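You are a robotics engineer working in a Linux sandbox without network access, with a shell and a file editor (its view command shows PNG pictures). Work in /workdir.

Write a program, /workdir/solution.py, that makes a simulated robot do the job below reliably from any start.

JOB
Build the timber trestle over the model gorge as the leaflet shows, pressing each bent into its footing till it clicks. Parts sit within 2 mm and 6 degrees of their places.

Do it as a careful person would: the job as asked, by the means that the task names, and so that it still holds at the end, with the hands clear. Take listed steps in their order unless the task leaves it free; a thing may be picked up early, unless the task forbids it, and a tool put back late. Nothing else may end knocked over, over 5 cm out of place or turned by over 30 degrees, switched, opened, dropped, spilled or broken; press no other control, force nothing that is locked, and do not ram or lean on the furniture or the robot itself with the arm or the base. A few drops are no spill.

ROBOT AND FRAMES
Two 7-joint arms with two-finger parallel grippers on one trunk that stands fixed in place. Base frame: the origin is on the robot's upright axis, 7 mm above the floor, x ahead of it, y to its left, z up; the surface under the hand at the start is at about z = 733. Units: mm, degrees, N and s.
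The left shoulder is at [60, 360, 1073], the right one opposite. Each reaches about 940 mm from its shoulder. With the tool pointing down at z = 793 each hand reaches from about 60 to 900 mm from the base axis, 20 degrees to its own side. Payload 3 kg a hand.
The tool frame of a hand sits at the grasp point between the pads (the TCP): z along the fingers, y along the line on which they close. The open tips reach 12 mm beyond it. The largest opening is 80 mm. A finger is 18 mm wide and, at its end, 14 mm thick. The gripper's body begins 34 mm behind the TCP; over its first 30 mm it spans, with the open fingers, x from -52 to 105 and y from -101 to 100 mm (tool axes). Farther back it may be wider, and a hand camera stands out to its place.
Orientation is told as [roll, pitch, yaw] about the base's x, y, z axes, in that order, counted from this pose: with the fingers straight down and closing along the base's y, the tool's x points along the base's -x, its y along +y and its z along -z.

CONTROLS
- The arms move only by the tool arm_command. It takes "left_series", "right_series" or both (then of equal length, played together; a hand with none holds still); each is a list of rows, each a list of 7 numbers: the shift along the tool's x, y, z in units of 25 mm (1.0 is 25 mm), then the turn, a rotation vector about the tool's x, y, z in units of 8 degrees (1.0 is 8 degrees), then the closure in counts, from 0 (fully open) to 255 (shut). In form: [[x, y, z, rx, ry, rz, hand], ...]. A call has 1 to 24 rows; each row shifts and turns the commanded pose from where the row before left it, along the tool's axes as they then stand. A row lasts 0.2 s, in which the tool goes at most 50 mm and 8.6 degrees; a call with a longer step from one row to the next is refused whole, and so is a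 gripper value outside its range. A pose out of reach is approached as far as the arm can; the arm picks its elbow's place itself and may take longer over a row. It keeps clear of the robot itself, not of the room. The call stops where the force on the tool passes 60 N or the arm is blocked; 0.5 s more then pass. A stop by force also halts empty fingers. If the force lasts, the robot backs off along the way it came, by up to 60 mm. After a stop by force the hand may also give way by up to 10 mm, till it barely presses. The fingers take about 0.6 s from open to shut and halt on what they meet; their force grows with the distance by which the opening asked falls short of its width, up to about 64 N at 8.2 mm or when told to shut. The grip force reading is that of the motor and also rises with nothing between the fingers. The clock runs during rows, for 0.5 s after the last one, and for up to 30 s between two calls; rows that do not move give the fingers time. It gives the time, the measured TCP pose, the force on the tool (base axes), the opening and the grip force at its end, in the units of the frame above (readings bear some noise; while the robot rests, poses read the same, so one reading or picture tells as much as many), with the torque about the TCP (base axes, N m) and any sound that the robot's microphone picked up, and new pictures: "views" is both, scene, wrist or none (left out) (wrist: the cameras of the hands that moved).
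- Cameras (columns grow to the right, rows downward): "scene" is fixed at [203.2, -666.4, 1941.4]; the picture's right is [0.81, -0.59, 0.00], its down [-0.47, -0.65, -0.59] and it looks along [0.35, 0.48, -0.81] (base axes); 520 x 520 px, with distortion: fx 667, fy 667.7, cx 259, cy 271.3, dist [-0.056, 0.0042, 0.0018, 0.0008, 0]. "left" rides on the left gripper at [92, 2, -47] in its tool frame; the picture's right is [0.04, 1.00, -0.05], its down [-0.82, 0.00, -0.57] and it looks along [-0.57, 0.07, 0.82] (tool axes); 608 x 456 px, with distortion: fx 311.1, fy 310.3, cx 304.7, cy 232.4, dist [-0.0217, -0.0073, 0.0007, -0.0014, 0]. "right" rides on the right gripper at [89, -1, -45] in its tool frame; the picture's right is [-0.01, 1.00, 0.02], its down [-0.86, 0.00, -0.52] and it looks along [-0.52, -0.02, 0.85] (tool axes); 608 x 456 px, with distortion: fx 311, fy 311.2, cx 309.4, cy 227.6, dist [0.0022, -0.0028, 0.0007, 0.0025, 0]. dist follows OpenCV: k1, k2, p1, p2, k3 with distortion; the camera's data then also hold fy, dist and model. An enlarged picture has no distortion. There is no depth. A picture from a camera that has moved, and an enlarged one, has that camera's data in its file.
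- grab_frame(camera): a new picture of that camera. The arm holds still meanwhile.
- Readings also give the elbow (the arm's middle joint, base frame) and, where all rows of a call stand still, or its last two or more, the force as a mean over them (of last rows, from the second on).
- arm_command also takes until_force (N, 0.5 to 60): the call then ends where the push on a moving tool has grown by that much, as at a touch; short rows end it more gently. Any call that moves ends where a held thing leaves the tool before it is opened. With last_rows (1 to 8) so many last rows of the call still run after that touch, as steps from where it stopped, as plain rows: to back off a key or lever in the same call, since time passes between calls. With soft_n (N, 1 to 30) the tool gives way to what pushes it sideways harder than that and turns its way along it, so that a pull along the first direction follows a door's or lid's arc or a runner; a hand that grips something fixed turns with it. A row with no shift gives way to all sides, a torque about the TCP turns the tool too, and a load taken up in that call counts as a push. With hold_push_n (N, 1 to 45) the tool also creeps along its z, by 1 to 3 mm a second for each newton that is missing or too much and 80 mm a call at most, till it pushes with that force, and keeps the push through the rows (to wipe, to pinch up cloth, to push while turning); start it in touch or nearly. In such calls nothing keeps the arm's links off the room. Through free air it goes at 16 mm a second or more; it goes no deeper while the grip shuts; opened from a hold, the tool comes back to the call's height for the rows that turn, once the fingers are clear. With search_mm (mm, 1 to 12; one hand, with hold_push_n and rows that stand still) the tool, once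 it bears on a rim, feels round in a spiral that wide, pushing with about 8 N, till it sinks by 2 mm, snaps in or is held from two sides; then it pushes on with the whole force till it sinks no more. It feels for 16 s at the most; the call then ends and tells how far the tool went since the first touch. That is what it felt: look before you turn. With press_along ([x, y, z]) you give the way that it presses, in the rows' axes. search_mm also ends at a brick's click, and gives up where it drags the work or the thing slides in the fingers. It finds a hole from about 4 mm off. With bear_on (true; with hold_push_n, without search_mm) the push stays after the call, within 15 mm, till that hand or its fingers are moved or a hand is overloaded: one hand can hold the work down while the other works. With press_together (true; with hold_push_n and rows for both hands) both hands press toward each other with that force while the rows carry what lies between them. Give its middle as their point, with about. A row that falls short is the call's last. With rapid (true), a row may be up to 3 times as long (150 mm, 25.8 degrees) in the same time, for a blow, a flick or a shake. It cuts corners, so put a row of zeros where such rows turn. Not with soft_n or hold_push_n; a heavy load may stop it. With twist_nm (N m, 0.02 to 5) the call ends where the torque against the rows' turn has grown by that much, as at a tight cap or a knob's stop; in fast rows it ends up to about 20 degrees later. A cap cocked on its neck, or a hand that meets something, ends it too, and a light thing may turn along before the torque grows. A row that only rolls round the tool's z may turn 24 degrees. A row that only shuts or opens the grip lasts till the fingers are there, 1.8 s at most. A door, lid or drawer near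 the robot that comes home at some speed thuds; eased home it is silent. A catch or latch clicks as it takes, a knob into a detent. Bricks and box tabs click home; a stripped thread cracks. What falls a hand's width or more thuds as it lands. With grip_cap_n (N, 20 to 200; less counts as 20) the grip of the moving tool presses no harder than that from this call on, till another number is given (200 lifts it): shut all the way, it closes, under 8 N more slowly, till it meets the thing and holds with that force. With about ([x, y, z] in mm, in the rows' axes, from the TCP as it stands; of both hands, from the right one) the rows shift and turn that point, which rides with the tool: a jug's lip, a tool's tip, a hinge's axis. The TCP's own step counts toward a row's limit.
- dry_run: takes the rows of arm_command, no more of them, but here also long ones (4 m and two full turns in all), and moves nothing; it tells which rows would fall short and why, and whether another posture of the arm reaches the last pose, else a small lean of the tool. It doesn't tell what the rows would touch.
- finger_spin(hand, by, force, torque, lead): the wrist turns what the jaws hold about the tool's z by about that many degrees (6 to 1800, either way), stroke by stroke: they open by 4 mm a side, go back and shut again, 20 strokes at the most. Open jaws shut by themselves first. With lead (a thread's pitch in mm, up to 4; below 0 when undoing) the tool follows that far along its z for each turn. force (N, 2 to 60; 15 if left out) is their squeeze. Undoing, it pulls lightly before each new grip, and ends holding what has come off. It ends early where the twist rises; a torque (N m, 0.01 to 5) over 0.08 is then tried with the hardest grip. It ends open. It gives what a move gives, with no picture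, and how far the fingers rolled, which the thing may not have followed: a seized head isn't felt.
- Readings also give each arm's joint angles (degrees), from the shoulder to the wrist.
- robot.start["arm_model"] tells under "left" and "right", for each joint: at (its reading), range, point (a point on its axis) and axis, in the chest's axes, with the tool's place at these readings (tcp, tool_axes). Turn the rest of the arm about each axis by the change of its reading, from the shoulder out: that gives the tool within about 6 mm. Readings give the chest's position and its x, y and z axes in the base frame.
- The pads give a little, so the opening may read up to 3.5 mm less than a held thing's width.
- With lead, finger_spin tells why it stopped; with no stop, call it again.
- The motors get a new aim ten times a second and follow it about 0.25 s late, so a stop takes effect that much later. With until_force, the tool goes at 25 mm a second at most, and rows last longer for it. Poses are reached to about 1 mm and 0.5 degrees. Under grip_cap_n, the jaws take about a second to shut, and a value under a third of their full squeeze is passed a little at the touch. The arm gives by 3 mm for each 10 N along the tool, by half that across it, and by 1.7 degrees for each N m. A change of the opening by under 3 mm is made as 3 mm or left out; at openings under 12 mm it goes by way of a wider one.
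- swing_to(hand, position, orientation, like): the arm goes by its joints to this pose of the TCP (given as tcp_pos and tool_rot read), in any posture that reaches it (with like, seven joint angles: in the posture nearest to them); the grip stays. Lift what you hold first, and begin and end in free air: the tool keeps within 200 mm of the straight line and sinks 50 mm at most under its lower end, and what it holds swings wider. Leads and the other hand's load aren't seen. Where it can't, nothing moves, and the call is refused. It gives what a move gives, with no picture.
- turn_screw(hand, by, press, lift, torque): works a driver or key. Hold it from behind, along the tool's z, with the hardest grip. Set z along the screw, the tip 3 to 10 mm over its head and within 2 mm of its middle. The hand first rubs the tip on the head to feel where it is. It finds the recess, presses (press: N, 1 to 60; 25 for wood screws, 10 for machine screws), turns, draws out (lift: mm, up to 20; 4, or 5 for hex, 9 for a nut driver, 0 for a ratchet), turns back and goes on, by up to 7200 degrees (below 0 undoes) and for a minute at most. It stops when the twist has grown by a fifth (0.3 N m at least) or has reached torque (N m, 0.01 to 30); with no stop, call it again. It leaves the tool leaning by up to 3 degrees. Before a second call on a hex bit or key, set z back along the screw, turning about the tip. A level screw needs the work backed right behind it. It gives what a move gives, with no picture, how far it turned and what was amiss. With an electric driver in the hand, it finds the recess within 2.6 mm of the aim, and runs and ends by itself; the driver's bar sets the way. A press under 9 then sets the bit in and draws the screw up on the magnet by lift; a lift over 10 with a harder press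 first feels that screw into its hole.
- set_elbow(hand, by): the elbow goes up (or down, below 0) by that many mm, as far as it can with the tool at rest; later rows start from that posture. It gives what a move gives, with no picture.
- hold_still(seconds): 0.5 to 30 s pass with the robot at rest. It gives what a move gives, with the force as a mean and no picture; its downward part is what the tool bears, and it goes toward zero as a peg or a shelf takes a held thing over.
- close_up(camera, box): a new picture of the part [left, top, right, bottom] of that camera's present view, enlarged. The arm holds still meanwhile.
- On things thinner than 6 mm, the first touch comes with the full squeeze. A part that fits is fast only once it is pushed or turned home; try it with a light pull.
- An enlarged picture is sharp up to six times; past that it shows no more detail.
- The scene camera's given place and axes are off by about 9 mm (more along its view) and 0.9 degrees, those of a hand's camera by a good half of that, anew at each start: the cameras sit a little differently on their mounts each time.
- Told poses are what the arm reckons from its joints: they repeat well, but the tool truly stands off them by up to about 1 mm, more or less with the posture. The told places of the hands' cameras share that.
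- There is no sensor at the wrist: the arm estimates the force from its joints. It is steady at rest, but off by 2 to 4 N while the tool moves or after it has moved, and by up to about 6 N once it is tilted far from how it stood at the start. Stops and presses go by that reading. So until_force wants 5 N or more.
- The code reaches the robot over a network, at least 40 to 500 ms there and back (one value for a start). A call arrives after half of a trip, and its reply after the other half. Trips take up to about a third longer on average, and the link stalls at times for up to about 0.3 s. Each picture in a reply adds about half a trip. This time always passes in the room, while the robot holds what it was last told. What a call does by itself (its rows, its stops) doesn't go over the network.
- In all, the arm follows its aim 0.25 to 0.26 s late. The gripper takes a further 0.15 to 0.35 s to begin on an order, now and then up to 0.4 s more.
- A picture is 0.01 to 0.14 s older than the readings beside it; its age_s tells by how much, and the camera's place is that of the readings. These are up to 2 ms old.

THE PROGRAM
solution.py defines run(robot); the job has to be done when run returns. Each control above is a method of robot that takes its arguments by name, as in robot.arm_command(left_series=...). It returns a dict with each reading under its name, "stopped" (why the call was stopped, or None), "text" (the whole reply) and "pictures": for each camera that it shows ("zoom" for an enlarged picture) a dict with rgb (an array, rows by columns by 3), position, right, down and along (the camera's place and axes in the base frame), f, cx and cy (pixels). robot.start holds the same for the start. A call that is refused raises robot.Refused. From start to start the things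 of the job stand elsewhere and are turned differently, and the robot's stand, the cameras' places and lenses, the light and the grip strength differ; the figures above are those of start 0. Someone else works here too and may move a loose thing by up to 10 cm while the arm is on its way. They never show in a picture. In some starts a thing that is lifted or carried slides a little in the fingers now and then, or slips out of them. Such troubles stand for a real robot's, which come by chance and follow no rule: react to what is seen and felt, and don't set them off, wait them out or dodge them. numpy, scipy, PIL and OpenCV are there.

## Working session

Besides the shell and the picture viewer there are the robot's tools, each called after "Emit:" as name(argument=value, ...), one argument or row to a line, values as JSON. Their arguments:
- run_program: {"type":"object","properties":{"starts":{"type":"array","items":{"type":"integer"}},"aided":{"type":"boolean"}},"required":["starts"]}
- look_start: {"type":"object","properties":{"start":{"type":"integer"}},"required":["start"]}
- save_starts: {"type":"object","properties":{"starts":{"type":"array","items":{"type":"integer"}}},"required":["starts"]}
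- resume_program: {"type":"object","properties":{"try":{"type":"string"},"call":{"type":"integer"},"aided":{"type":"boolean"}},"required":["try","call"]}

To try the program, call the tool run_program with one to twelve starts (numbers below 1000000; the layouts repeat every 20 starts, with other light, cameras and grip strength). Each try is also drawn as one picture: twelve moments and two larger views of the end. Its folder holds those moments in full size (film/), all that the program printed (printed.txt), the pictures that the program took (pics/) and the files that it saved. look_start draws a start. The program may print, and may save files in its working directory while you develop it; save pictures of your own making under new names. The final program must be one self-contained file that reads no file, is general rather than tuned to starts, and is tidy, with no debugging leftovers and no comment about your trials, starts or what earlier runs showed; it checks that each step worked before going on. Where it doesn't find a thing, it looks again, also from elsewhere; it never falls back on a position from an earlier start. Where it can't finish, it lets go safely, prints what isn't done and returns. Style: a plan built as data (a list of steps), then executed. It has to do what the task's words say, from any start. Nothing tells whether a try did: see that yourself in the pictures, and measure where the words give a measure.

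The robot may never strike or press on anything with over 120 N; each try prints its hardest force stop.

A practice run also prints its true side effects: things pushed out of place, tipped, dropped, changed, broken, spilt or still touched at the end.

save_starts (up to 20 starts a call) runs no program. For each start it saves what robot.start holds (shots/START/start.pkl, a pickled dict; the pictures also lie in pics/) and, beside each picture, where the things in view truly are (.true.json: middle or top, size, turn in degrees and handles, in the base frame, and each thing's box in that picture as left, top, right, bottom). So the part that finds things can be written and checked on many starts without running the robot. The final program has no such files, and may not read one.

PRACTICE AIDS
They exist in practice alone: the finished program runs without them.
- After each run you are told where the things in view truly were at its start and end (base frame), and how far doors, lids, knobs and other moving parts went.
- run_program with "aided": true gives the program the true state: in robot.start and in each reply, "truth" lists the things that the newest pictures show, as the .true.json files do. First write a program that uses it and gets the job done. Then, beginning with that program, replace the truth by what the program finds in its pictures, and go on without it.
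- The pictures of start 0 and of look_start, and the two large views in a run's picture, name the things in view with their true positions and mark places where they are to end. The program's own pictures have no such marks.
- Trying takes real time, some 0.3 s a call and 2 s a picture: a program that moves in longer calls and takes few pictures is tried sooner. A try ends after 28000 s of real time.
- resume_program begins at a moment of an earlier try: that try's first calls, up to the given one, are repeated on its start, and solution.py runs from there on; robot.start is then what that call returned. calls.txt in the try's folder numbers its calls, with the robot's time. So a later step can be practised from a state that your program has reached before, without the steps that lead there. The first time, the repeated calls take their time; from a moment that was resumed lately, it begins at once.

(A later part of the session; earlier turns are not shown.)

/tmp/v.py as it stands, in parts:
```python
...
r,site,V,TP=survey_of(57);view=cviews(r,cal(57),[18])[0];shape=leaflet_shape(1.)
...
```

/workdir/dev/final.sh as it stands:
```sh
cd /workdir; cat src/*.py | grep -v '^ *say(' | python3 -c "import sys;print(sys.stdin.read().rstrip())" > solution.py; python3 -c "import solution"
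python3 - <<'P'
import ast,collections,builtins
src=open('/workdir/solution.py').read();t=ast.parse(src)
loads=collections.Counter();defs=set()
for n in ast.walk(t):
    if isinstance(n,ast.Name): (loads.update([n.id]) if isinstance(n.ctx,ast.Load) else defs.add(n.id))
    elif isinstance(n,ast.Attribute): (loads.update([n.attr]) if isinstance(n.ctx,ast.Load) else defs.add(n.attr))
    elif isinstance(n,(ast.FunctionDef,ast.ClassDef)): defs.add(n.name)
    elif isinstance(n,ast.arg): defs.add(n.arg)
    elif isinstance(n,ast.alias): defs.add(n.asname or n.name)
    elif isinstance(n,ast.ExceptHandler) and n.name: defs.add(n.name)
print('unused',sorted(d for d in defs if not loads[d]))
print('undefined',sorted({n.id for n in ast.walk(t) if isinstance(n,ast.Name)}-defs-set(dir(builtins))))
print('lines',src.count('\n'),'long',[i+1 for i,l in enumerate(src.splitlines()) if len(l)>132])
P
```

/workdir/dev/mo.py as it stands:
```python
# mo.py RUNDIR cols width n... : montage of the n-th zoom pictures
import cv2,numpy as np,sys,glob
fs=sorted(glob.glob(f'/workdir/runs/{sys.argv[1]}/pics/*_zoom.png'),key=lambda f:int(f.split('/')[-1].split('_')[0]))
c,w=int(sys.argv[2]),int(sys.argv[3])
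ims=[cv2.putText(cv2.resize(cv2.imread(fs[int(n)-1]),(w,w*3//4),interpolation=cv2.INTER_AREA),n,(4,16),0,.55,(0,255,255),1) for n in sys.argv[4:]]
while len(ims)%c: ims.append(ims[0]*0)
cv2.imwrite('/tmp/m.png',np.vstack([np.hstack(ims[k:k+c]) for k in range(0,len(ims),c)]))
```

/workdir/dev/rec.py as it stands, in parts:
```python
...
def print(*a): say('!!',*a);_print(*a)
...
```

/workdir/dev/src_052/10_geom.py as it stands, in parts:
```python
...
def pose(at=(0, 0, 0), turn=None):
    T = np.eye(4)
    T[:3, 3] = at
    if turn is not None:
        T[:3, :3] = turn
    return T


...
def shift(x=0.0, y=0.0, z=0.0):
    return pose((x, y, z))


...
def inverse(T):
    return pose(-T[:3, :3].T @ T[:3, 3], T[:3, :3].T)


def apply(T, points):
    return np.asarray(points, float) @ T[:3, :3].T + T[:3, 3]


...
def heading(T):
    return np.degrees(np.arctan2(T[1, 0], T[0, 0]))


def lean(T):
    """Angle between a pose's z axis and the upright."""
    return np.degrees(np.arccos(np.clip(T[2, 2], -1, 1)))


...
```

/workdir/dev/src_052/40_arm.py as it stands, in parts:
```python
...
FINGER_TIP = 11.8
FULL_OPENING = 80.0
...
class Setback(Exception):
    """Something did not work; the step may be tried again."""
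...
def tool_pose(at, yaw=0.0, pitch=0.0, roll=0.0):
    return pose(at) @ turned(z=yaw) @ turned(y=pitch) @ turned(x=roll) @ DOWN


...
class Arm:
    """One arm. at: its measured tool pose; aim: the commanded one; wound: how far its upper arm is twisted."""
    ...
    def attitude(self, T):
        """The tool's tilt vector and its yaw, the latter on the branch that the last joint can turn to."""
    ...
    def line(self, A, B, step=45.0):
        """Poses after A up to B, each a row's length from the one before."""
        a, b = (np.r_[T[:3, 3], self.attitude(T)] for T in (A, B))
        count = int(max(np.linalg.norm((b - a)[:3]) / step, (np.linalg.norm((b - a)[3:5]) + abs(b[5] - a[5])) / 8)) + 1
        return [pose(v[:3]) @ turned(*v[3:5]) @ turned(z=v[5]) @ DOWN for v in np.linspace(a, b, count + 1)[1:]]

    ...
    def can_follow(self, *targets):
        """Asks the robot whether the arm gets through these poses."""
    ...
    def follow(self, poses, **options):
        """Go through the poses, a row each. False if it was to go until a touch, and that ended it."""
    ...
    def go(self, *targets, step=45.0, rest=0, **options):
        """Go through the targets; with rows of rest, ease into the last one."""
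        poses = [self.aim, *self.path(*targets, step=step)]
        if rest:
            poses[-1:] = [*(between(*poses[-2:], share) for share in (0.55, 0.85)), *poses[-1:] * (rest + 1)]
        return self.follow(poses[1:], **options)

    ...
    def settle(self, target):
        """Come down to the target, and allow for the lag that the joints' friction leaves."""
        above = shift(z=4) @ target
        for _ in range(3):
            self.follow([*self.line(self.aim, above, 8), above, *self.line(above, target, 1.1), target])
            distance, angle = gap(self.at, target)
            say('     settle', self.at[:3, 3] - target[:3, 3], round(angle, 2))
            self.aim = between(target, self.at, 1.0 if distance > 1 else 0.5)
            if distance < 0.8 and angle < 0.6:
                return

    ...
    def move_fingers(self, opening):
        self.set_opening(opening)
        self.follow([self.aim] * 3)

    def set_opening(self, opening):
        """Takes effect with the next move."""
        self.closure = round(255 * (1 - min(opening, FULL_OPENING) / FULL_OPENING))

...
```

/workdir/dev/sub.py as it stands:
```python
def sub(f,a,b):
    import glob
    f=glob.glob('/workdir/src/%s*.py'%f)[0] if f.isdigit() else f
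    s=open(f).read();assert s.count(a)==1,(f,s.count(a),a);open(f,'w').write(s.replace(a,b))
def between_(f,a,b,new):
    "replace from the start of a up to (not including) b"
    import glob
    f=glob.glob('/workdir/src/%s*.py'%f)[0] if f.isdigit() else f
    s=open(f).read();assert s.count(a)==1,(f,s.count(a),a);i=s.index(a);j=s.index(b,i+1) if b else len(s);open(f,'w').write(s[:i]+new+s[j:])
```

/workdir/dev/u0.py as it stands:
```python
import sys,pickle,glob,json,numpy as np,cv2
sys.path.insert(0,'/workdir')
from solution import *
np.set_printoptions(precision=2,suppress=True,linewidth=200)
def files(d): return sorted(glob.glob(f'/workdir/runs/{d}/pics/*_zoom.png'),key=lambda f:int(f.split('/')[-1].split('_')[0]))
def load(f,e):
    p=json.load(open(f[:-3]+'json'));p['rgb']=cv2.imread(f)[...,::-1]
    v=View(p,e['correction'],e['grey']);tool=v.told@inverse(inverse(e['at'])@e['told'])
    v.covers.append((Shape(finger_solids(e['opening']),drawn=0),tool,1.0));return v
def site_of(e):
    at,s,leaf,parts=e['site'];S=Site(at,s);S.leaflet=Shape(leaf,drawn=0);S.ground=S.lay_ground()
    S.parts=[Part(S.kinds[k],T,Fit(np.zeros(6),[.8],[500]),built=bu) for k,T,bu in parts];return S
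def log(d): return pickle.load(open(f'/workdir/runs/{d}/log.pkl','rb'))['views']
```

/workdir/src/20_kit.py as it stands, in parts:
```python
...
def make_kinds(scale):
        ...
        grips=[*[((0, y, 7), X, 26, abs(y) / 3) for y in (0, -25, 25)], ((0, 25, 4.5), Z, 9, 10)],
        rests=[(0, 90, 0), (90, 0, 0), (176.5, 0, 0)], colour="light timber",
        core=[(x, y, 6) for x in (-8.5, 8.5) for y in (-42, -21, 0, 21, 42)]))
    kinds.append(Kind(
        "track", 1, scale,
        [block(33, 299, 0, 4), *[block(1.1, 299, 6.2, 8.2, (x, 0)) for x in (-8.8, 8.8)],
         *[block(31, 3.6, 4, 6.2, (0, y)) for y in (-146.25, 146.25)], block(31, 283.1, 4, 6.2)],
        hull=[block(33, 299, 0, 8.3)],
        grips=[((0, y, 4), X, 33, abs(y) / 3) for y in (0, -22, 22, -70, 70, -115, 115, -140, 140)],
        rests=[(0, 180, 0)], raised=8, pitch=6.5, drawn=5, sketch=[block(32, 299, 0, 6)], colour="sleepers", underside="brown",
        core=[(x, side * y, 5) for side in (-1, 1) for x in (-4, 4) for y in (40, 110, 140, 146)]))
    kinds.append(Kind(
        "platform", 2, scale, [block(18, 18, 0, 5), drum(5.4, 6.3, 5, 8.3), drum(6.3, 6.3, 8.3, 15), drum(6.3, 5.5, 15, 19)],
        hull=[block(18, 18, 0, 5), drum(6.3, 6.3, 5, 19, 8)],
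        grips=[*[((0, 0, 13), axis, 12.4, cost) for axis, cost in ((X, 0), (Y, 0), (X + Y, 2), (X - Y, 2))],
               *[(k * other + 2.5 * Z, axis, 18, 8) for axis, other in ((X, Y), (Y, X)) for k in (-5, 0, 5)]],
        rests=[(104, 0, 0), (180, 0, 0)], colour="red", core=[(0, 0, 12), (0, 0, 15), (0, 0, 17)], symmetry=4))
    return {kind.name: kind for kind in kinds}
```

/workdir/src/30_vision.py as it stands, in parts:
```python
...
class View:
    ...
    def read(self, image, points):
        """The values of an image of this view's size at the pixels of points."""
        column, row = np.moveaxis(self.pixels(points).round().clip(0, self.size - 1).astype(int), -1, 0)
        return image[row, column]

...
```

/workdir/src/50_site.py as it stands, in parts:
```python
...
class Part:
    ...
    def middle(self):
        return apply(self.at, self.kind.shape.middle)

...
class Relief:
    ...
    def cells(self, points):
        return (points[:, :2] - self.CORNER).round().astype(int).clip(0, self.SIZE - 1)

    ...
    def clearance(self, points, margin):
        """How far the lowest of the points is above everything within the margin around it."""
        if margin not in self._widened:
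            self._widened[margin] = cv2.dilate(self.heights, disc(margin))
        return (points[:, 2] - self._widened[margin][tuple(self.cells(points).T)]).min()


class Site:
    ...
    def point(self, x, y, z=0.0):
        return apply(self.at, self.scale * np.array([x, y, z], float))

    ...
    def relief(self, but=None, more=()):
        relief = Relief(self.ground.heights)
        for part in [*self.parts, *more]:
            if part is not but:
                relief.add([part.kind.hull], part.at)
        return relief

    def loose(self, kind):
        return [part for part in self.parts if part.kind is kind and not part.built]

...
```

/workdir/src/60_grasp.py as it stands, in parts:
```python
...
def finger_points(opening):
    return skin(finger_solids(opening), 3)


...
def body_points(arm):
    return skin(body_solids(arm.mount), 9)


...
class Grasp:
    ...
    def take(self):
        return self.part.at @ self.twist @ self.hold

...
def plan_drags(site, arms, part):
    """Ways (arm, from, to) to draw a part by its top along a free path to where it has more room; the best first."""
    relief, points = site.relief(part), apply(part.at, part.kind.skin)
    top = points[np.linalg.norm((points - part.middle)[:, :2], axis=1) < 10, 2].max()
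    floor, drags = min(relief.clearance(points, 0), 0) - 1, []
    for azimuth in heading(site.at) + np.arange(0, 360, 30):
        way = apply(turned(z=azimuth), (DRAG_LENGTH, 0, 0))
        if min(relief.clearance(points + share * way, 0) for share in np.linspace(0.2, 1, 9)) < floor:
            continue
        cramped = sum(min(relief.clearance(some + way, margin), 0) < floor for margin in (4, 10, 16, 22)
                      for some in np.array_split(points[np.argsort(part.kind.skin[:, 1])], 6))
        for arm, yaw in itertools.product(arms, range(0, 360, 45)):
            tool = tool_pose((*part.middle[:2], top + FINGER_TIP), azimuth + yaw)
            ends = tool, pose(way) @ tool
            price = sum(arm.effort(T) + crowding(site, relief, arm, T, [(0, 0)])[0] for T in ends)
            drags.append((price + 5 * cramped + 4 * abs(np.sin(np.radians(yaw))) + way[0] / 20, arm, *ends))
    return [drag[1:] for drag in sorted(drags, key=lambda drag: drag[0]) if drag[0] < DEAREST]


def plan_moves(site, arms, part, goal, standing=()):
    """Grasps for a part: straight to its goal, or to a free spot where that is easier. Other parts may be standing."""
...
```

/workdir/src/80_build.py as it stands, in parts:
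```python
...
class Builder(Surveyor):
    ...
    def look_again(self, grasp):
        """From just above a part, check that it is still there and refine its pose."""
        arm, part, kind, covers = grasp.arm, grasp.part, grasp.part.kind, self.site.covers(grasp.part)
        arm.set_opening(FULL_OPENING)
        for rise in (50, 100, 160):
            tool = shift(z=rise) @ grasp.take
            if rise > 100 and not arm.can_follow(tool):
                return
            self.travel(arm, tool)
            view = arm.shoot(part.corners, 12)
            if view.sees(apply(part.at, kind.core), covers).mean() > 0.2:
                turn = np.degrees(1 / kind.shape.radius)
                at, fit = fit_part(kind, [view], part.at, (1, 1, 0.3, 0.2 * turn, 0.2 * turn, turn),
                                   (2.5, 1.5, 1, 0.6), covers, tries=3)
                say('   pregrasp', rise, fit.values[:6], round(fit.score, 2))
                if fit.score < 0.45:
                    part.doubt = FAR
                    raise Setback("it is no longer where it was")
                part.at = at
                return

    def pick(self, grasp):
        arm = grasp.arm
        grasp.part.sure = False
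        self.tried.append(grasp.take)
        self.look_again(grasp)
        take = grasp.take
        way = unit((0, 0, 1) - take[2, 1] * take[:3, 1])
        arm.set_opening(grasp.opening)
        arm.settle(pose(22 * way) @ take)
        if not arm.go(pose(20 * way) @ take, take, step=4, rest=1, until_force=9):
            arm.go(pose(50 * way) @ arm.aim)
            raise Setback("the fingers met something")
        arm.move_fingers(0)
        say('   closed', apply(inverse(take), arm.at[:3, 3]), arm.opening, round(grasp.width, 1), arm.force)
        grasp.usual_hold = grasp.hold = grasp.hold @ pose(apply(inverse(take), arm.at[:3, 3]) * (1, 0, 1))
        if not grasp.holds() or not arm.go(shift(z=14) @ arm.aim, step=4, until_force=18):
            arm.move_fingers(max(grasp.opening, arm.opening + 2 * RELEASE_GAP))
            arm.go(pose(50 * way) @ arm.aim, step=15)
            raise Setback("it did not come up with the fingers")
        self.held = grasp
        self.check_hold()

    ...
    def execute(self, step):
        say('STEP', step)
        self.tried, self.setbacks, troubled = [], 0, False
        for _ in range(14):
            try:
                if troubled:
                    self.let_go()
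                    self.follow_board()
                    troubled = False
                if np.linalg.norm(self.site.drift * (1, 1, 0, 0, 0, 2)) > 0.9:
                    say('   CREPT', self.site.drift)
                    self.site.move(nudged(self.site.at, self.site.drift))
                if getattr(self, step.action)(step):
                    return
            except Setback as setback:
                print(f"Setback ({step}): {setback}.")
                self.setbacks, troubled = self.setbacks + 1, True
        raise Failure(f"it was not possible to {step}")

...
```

```bash
cd /workdir/dev && cat > u7.py <<'E'
from u0 import *
d='056_start132';V=log(d)
class R: pass
R.start=pickle.load(open('/workdir/shots/0/start.pkl','rb'))
arms=[Arm(R,n,[]) for n in ('left','right')]
for n in (148,160):
    e=V[n-1];S=site_of(e);k=S.kinds['track'];tr=S.loose(k)[0];print(e['at'],S.at[:3,3],heading(S.at))
    print([(t['name'][:8],t['centre']) for t in e['truth']])
    print([(p.kind.name[:6],p.middle.round()) for p in S.parts])
    rel=S.relief(tr)
    for z in (820.5,772.4):
        T=e['at'].copy();T[2,3]=z
        for nm,P in (('body',body_points(arms[1])),('fing',finger_points(43))):
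            Q=apply(T,P);c=Q[:,2]-rel.heights[tuple(rel.cells(Q).T)];print(z,nm,c.min(),P[c.argmin()],Q[c.argmin()],rel.clearance(Q,3),rel.clearance(Q,14))
E
python3 u7.py; cd ..; python3 dev/mo.py 056_start132 3 500 143 149 150; ls runs/056_start132/film
```

```text
[[  0.03   1.     0.08 648.25]
 [  0.7   -0.08   0.71 -10.86]
 [  0.71   0.03  -0.7  822.12]
 [  0.     0.     0.     1.  ]] [727.43 125.3  746.66] 3.0447628356718623
[('stone ab', [721.0, 254.0, 817.0]), ('fire bar', [689.0, 313.0, 756.0]), ('stone ab', [735.0, -5.0, 817.0]), ('fire bar', [556.0, -70.0, 743.0]), ('stringer', [723.0, 218.0, 831.0]), ('stringer', [728.0, 125.0, 831.0]), ('stringer', [733.0, 32.0, 831.0]), ('bridge t', [654.0, 56.0, 758.0]), ('short tr', [732.0, 32.0, 809.0]), ('medium t', [730.0, 78.0, 800.0]), ('tall tre', [727.0, 125.0, 793.0]), ('medium t', [725.0, 171.0, 800.0]), ('short tr', [723.0, 218.0, 809.0]), ('model go', [727.0, 125.0, 780.0]), ('trestle ', [707.0, 123.0, 745.0]), ('trestle ', [984.0, 104.0, 857.0])]
[('tall b', array([727., 125., 793.])), ('medium', array([730.,  79., 799.])), ('medium', array([725., 172., 799.])), ('short ', array([732.,  32., 809.])), ('short ', array([722., 218., 809.])), ('abutme', array([721., 254., 816.])), ('abutme', array([734.,  -4., 816.])), ('string', array([732.,  32., 830.])), ('string', array([727., 125., 830.])), ('string', array([722., 218., 830.])), ('platfo', array([688., 314., 757.])), ('track', array([654.,  56., 757.])), ('platfo', array([556., -70., 742.]))]
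820.5 body 65.71465628800354 [-53. -20. -43.] [623.36 -76.99 812.37] 65.71465628800354 28.56272395006647
820.5 fing 58.02920640328114 [ -9.  -35.7  11.8] [613.29  -6.1  804.69] 58.02920640328114 -1.081019196725265
772.4 body 17.614656288003516 [-53. -20. -43.] [623.36 -76.99 764.27] 17.614656288003516 -19.537276049933553
772.4 fing 9.929206403281114 [ -9.  -35.7  11.8] [613.29  -6.1  756.59] 9.929206403281114 -49.18101919672529
[[  0.05   1.     0.09 635.95]
 [  0.71  -0.09   0.7   -9.45]
 [  0.71   0.03  -0.71 822.6 ]
 [  0.     0.     0.     1.  ]] [716.01 125.08 746.66] 1.7968747028815484
[('stone ab', [712.0, 254.0, 817.0]), ('fire bar', [682.0, 314.0, 756.0]), ('stone ab', [720.0, -5.0, 817.0]), ('fire bar', [556.0, -70.0, 743.0]), ('stringer', [713.0, 218.0, 831.0]), ('stringer', [716.0, 125.0, 831.0]), ('stringer', [719.0, 32.0, 831.0]), ('bridge t', [641.0, 57.0, 758.0]), ('short tr', [719.0, 32.0, 809.0]), ('medium t', [717.0, 78.0, 800.0]), ('tall tre', [716.0, 125.0, 793.0]), ('medium t', [715.0, 171.0, 800.0]), ('short tr', [713.0, 218.0, 809.0]), ('model go', [716.0, 125.0, 780.0]), ('trestle ', [696.0, 124.0, 745.0]), ('trestle ', [984.0, 104.0, 857.0])]
[('tall b', array([716., 125., 793.])), ('medium', array([717.,  79., 799.])), ('medium', array([715., 172., 799.])), ('short ', array([719.,  32., 809.])), ('short ', array([713., 218., 809.])), ('abutme', array([712., 254., 816.])), ('abutme', array([720.,  -4., 816.])), ('string', array([719.,  32., 830.])), ('string', array([716., 125., 830.])), ('string', array([713., 218., 830.])), ('platfo', array([681., 314., 757.])), ('track', array([642.,  58., 757.])), ('platfo', array([556., -70., 741.]))]
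820.5 body 66.26771257967198 [-53. -20. -43.] [609.79 -75.14 812.93] 66.26771257967198 28.008251984659296
820.5 fing 58.19764500327824 [ -9.  -35.7  11.8] [601.    -4.12 804.86] 52.638707669690234 -1.2660992787290297
772.4 body 18.167712579671957 [-53. -20. -43.] [609.79 -75.14 764.83] 18.167712579671957 -20.091748015340727
772.4 fing 10.097645003278217 [ -9.  -35.7  11.8] [601.    -4.12 756.76] 4.538707669690211 -49.36609927872905
00_0s.png
01_96s.png
02_238s.png
03_573s.png
04_882s.png
05_1339s.png
06_1849s.png
07_2659s.png
08_3110s.png
09_3824s.png
10_4509s.png
11_5302s.png
```

View /tmp/m.png

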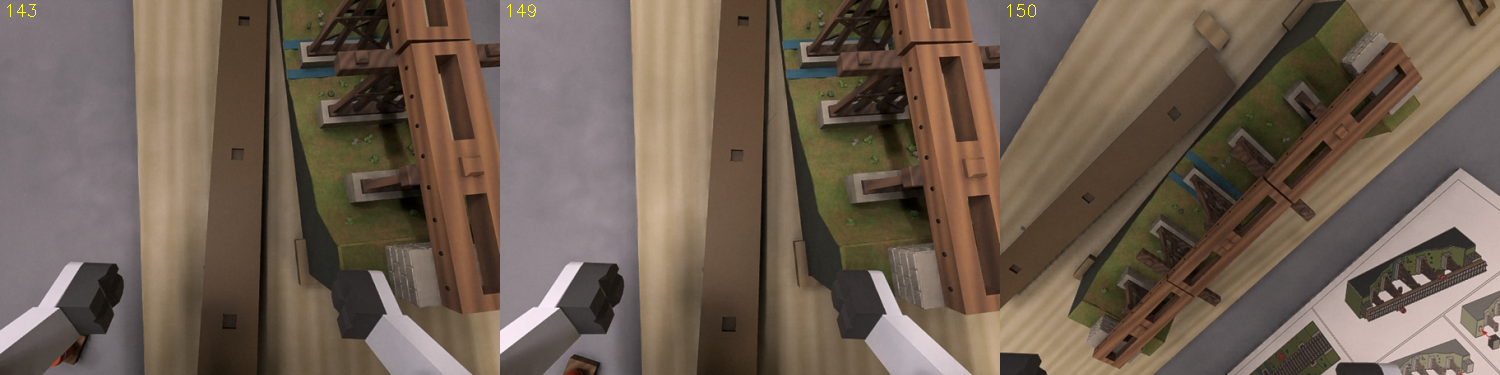

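```bash
cd /workdir
python3 - <<'E'
exec(open('/workdir/dev/sub.py').read())
sub('80','''            tool = shift(z=rise) @ grasp.take
            if rise > 100 and not arm.can_follow(tool):
                return
''','''            tool = shift(z=rise) @ grasp.take
            if relief.clearance(apply(tool, finger_points(FULL_OPENING)), 4) < 3 or (rise > 100 and not arm.can_follow(tool)):
                continue
''')
sub('80','''        arm, part, kind, covers = grasp.arm, grasp.part, grasp.part.kind, self.site.covers(grasp.part)
''','''        arm, part, kind = grasp.arm, grasp.part, grasp.part.kind
        covers, relief = self.site.covers(part), self.site.relief(part)
''')
sub('80','(2.5, 1.5, 1, 0.6), covers, tries=3)','(2.5, 1.5, 1, 0.6), covers, tries=3, lengthwise=3)')
sub('80','        arm.set_opening(grasp.opening)\n','        arm.move_fingers(grasp.opening)\n')
sub('40','''            self.follow([*self.line(self.aim, above, 8), above, *self.line(above, target, 1.1), target])
''','''            if not self.follow([*self.line(self.aim, above, 5), above, *self.line(above, target, 1.1), target], until_force=20):
                self.go(shift(z=30) @ self.aim, step=10)
                raise Setback("the hand met something")
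''')
sub('20','''        grips=[((0, y, 4), X, 33, abs(y) / 3) for y in (0, -22, 22, -70, 70, -115, 115, -140, 140)],
''','''        grips=[*[((0, y, 4), X, 33, abs(y) / 3) for y in (0, -22, 22, -70, 70, -115, 115, -140, 140)],
               *[((x, y, 4), (33, 0, z), 33, 25 + abs(y) / 3, True) for x in (0,) for y in (0, -115, 115, -140, 140)
                 for z in (-20, -9, 9, 20)]],
''')
sub('60','''        for arm, yaw in itertools.product(arms, range(0, 360, 45)):
            tool = tool_pose((*part.middle[:2], top + FINGER_TIP), azimuth + yaw)
''','''        for arm, yaw, pitch in itertools.product(arms, range(0, 360, 45), (0, -25, 25)):
            tool = tool_pose((*part.middle[:2], top), azimuth + yaw, pitch) @ shift(9 * np.sign(pitch), 0, -FINGER_TIP)
''')
sub('80','for _ in range(14):','for _ in range(20):')
E
sh dev/final.sh; cat > dev/u8.py <<'E'
from u0 import *
import time
V=log('056_start132')
class R: pass
R.start=pickle.load(open('/workdir/shots/0/start.pkl','rb'))
arms=[Arm(R,n,[]) for n in ('left','right')]
for n,dy in ((207,0),(207,-35),(207,35),(26,0)):
    e=V[n];S=site_of(e);k=S.kinds['track'];tr=S.loose(k)[0];tr.at=shift(y=dy)@tr.at
    t=time.time();print(tr.middle,lean(tr.at))
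    for a,s,e in plan_drags(S,arms,tr)[:3]:
        P=apply(s,finger_points(0));print(' drag',a.name,s[:3,3],e[:3,3],a.attitude(s),P[P[:,2].argmin()])
    print(time.time()-t)
    for g in plan_moves(S,arms,tr,pose(S.point(0,0,93),S.at[:3,:3]))[:3]:
        tip=apply(inverse(g.take)@tr.at,[(x,g.hold[1,3],2) for x in (-15.4,15.4)])
        print(' grasp',g.arm.name,round(g.price),g.rough,g.take[:3,3],g.arm.attitude(g.take),g.goal[:3,3],round(lean(g.goal)),tip.ravel())
    print(time.time()-t)
E
cd dev; python3 u8.py
```

```text
unused ['_', '__str__', 'run']
undefined []
lines 2244 long []
[656.59 130.97 755.24] 146.80373593141618
 drag left [659.76 131.02 778.95] [619.77 130.36 778.95] [  0.42 -25.     0.96] [656.83 116.77 764.45]
 drag right [659.76 131.02 778.95] [619.77 130.36 778.95] [  0.42 -25.     0.96] [656.83 116.77 764.45]
 drag right [659.76 131.02 778.95] [619.77 130.36 778.95] [  0.42 -25.   180.96] [656.36 145.17 764.45]
0.6853616237640381
2.8531219959259033
[656.59  95.97 755.24] 146.80373593141618
 drag right [659.76  96.02 778.95] [619.77  95.36 778.95] [  0.42 -25.   180.96] [656.36 110.17 764.45]
 drag left [659.76  96.02 778.95] [619.77  95.36 778.95] [   0.42  -25.   -179.04] [656.36 110.17 764.45]
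 drag left [659.76  96.02 778.95] [619.77  95.36 778.95] [  0.42 -25.     0.96] [656.83  81.77 764.45]
0.5011975765228271
 grasp left 208 True [658.71 -41.06 762.24] [ 10.03  -1.78 -88.82] [479.44  -0.04 746.31] 150 [ -2.37 -14.06  13.75   0.34  12.28  -1.98]
 grasp left 209 True [658.73 -43.52 762.67] [ 15.03  -1.67 -88.74] [479.44  -0.04 746.31] 150 [ -3.67 -14.06  13.92   0.4   12.28  -1.52]
 grasp left 209 True [658.6  -36.37 763.04] [ 15.03  -1.67 -88.74] [479.44  -0.04 746.31] 150 [ -3.76 -14.06  14.24   0.31  12.28  -1.19]
3.3373911380767822
[656.59 165.97 755.24] 146.80373593141618
0.46604061126708984
 grasp left 211 True [653.99 290.   766.37] [-4.97 -2.06 90.92] [483.25   0.04 746.31] 150 [ -1.55  14.06  17.04  -0.1  -12.28   1.14]
 grasp left 215 True [654.22 282.21 763.56] [-14.97  -2.19  90.74] [483.25   0.04 746.31] 150 [ -3.76  14.06  13.82   0.43 -12.28  -1.58]
 grasp left 216 True [653.92 291.93 767.27] [-14.97  -2.19  90.74] [482.8    0.03 744.84] 158 [ -4.72  14.06  17.37  -0.53 -12.28   1.96]
3.407163143157959
[639.49 119.45 755.98] 7.361760090357221
 drag left [642.66 119.64 775.35] [602.73 117.32 775.35] [  1.45 -24.96   3.32] [640.32 105.28 760.85]
 drag right [642.66 119.64 775.35] [602.73 117.32 775.35] [  1.45 -24.96   3.32] [640.32 105.28 760.85]
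 drag left [642.6  118.81 775.35] [609.17  96.84 775.35] [ -5.06 -24.48 -11.68] [636.62 105.55 760.85]
0.528045654296875
 grasp left 140 True [613.2   -4.07 761.66] [ 11.75  -3.2  -70.  ] [490.16   0.   733.64] 0 [-10.06  16.15  11.07   4.91 -10.58  14.21]
 grasp left 141 True [616.25 -12.89 762.06] [-11.92 -11.43 -71.54] [490.16   0.   733.64] 0 [ -3.17  11.53  14.17  11.72 -15.2   10.69]
 grasp left 142 True [616.62 -13.8  761.66] [ -7.16  -9.86 -71.23] [490.16   0.   733.64] 0 [ -4.35  11.04  13.4   10.79 -15.7   11.23]
3.5966291427612305
```

```bash
cd /workdir && wc -l src/*.py && grep -n "for x in (0,)" -B12 -A12 src/20_kit.py
```

```text
   175 src/10_geom.py
   178 src/20_kit.py
   411 src/30_vision.py
   246 src/40_arm.py
   290 src/50_site.py
   203 src/60_grasp.py
   370 src/70_survey.py
   394 src/80_build.py
  2267 total
154-    kinds.append(Kind(
155-        "stringer", 3, scale, [*walls(8.8, 88, 8.6, 5.4, 0, 9), block(8.8, 20, 0, 9), block(7, 7, 9, 11.9, taper=0.9)],
156-        hull=[block(26, 99, 0, 9), block(7, 7, 9, 12)],
157-        grips=[*[((0, y, 7), X, 26, abs(y) / 3) for y in (0, -25, 25)], ((0, 25, 4.5), Z, 9, 10)],
158-        rests=[(0, 90, 0), (90, 0, 0), (176.5, 0, 0)], colour="light timber",
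159-        core=[(x, y, 6) for x in (-8.5, 8.5) for y in (-42, -21, 0, 21, 42)]))
160-    kinds.append(Kind(
161-        "track", 1, scale,
162-        [block(33, 299, 0, 4), *[block(1.1, 299, 6.2, 8.2, (x, 0)) for x in (-8.8, 8.8)],
163-         *[block(31, 3.6, 4, 6.2, (0, y)) for y in (-146.25, 146.25)], block(31, 283.1, 4, 6.2)],
164-        hull=[block(33, 299, 0, 8.3)],
165-        grips=[*[((0, y, 4), X, 33, abs(y) / 3) for y in (0, -22, 22, -70, 70, -115, 115, -140, 140)],
166:               *[((x, y, 4), (33, 0, z), 33, 25 + abs(y) / 3, True) for x in (0,) for y in (0, -115, 115, -140, 140)
167-                 for z in (-20, -9, 9, 20)]],
168-        rests=[(0, 180, 0)], raised=8, pitch=6.5, drawn=5, sketch=[block(32, 299, 0, 6)], colour="sleepers", underside="brown",
169-        core=[(x, side * y, 5) for side in (-1, 1) for x in (-4, 4) for y in (40, 110, 140, 146)]))
170-    kinds.append(Kind(
171-        "platform", 2, scale, [block(18, 18, 0, 5), drum(5.4, 6.3, 5, 8.3), drum(6.3, 6.3, 8.3, 15), drum(6.3, 5.5, 15, 19)],
172-        hull=[block(18, 18, 0, 5), drum(6.3, 6.3, 5, 19, 8)],
173-        grips=[*[((0, 0, 13), axis, 12.4, cost) for axis, cost in ((X, 0), (Y, 0), (X + Y, 2), (X - Y, 2))],
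174-               *[(k * other + 2.5 * Z, axis, 18, 8) for axis, other in ((X, Y), (Y, X)) for k in (-5, 0, 5)]],
175-        rests=[(104, 0, 0), (180, 0, 0)], colour="red", core=[(0, 0, 12), (0, 0, 15), (0, 0, 17)], symmetry=4))
176-    return {kind.name: kind for kind in kinds}
177-
178-
```

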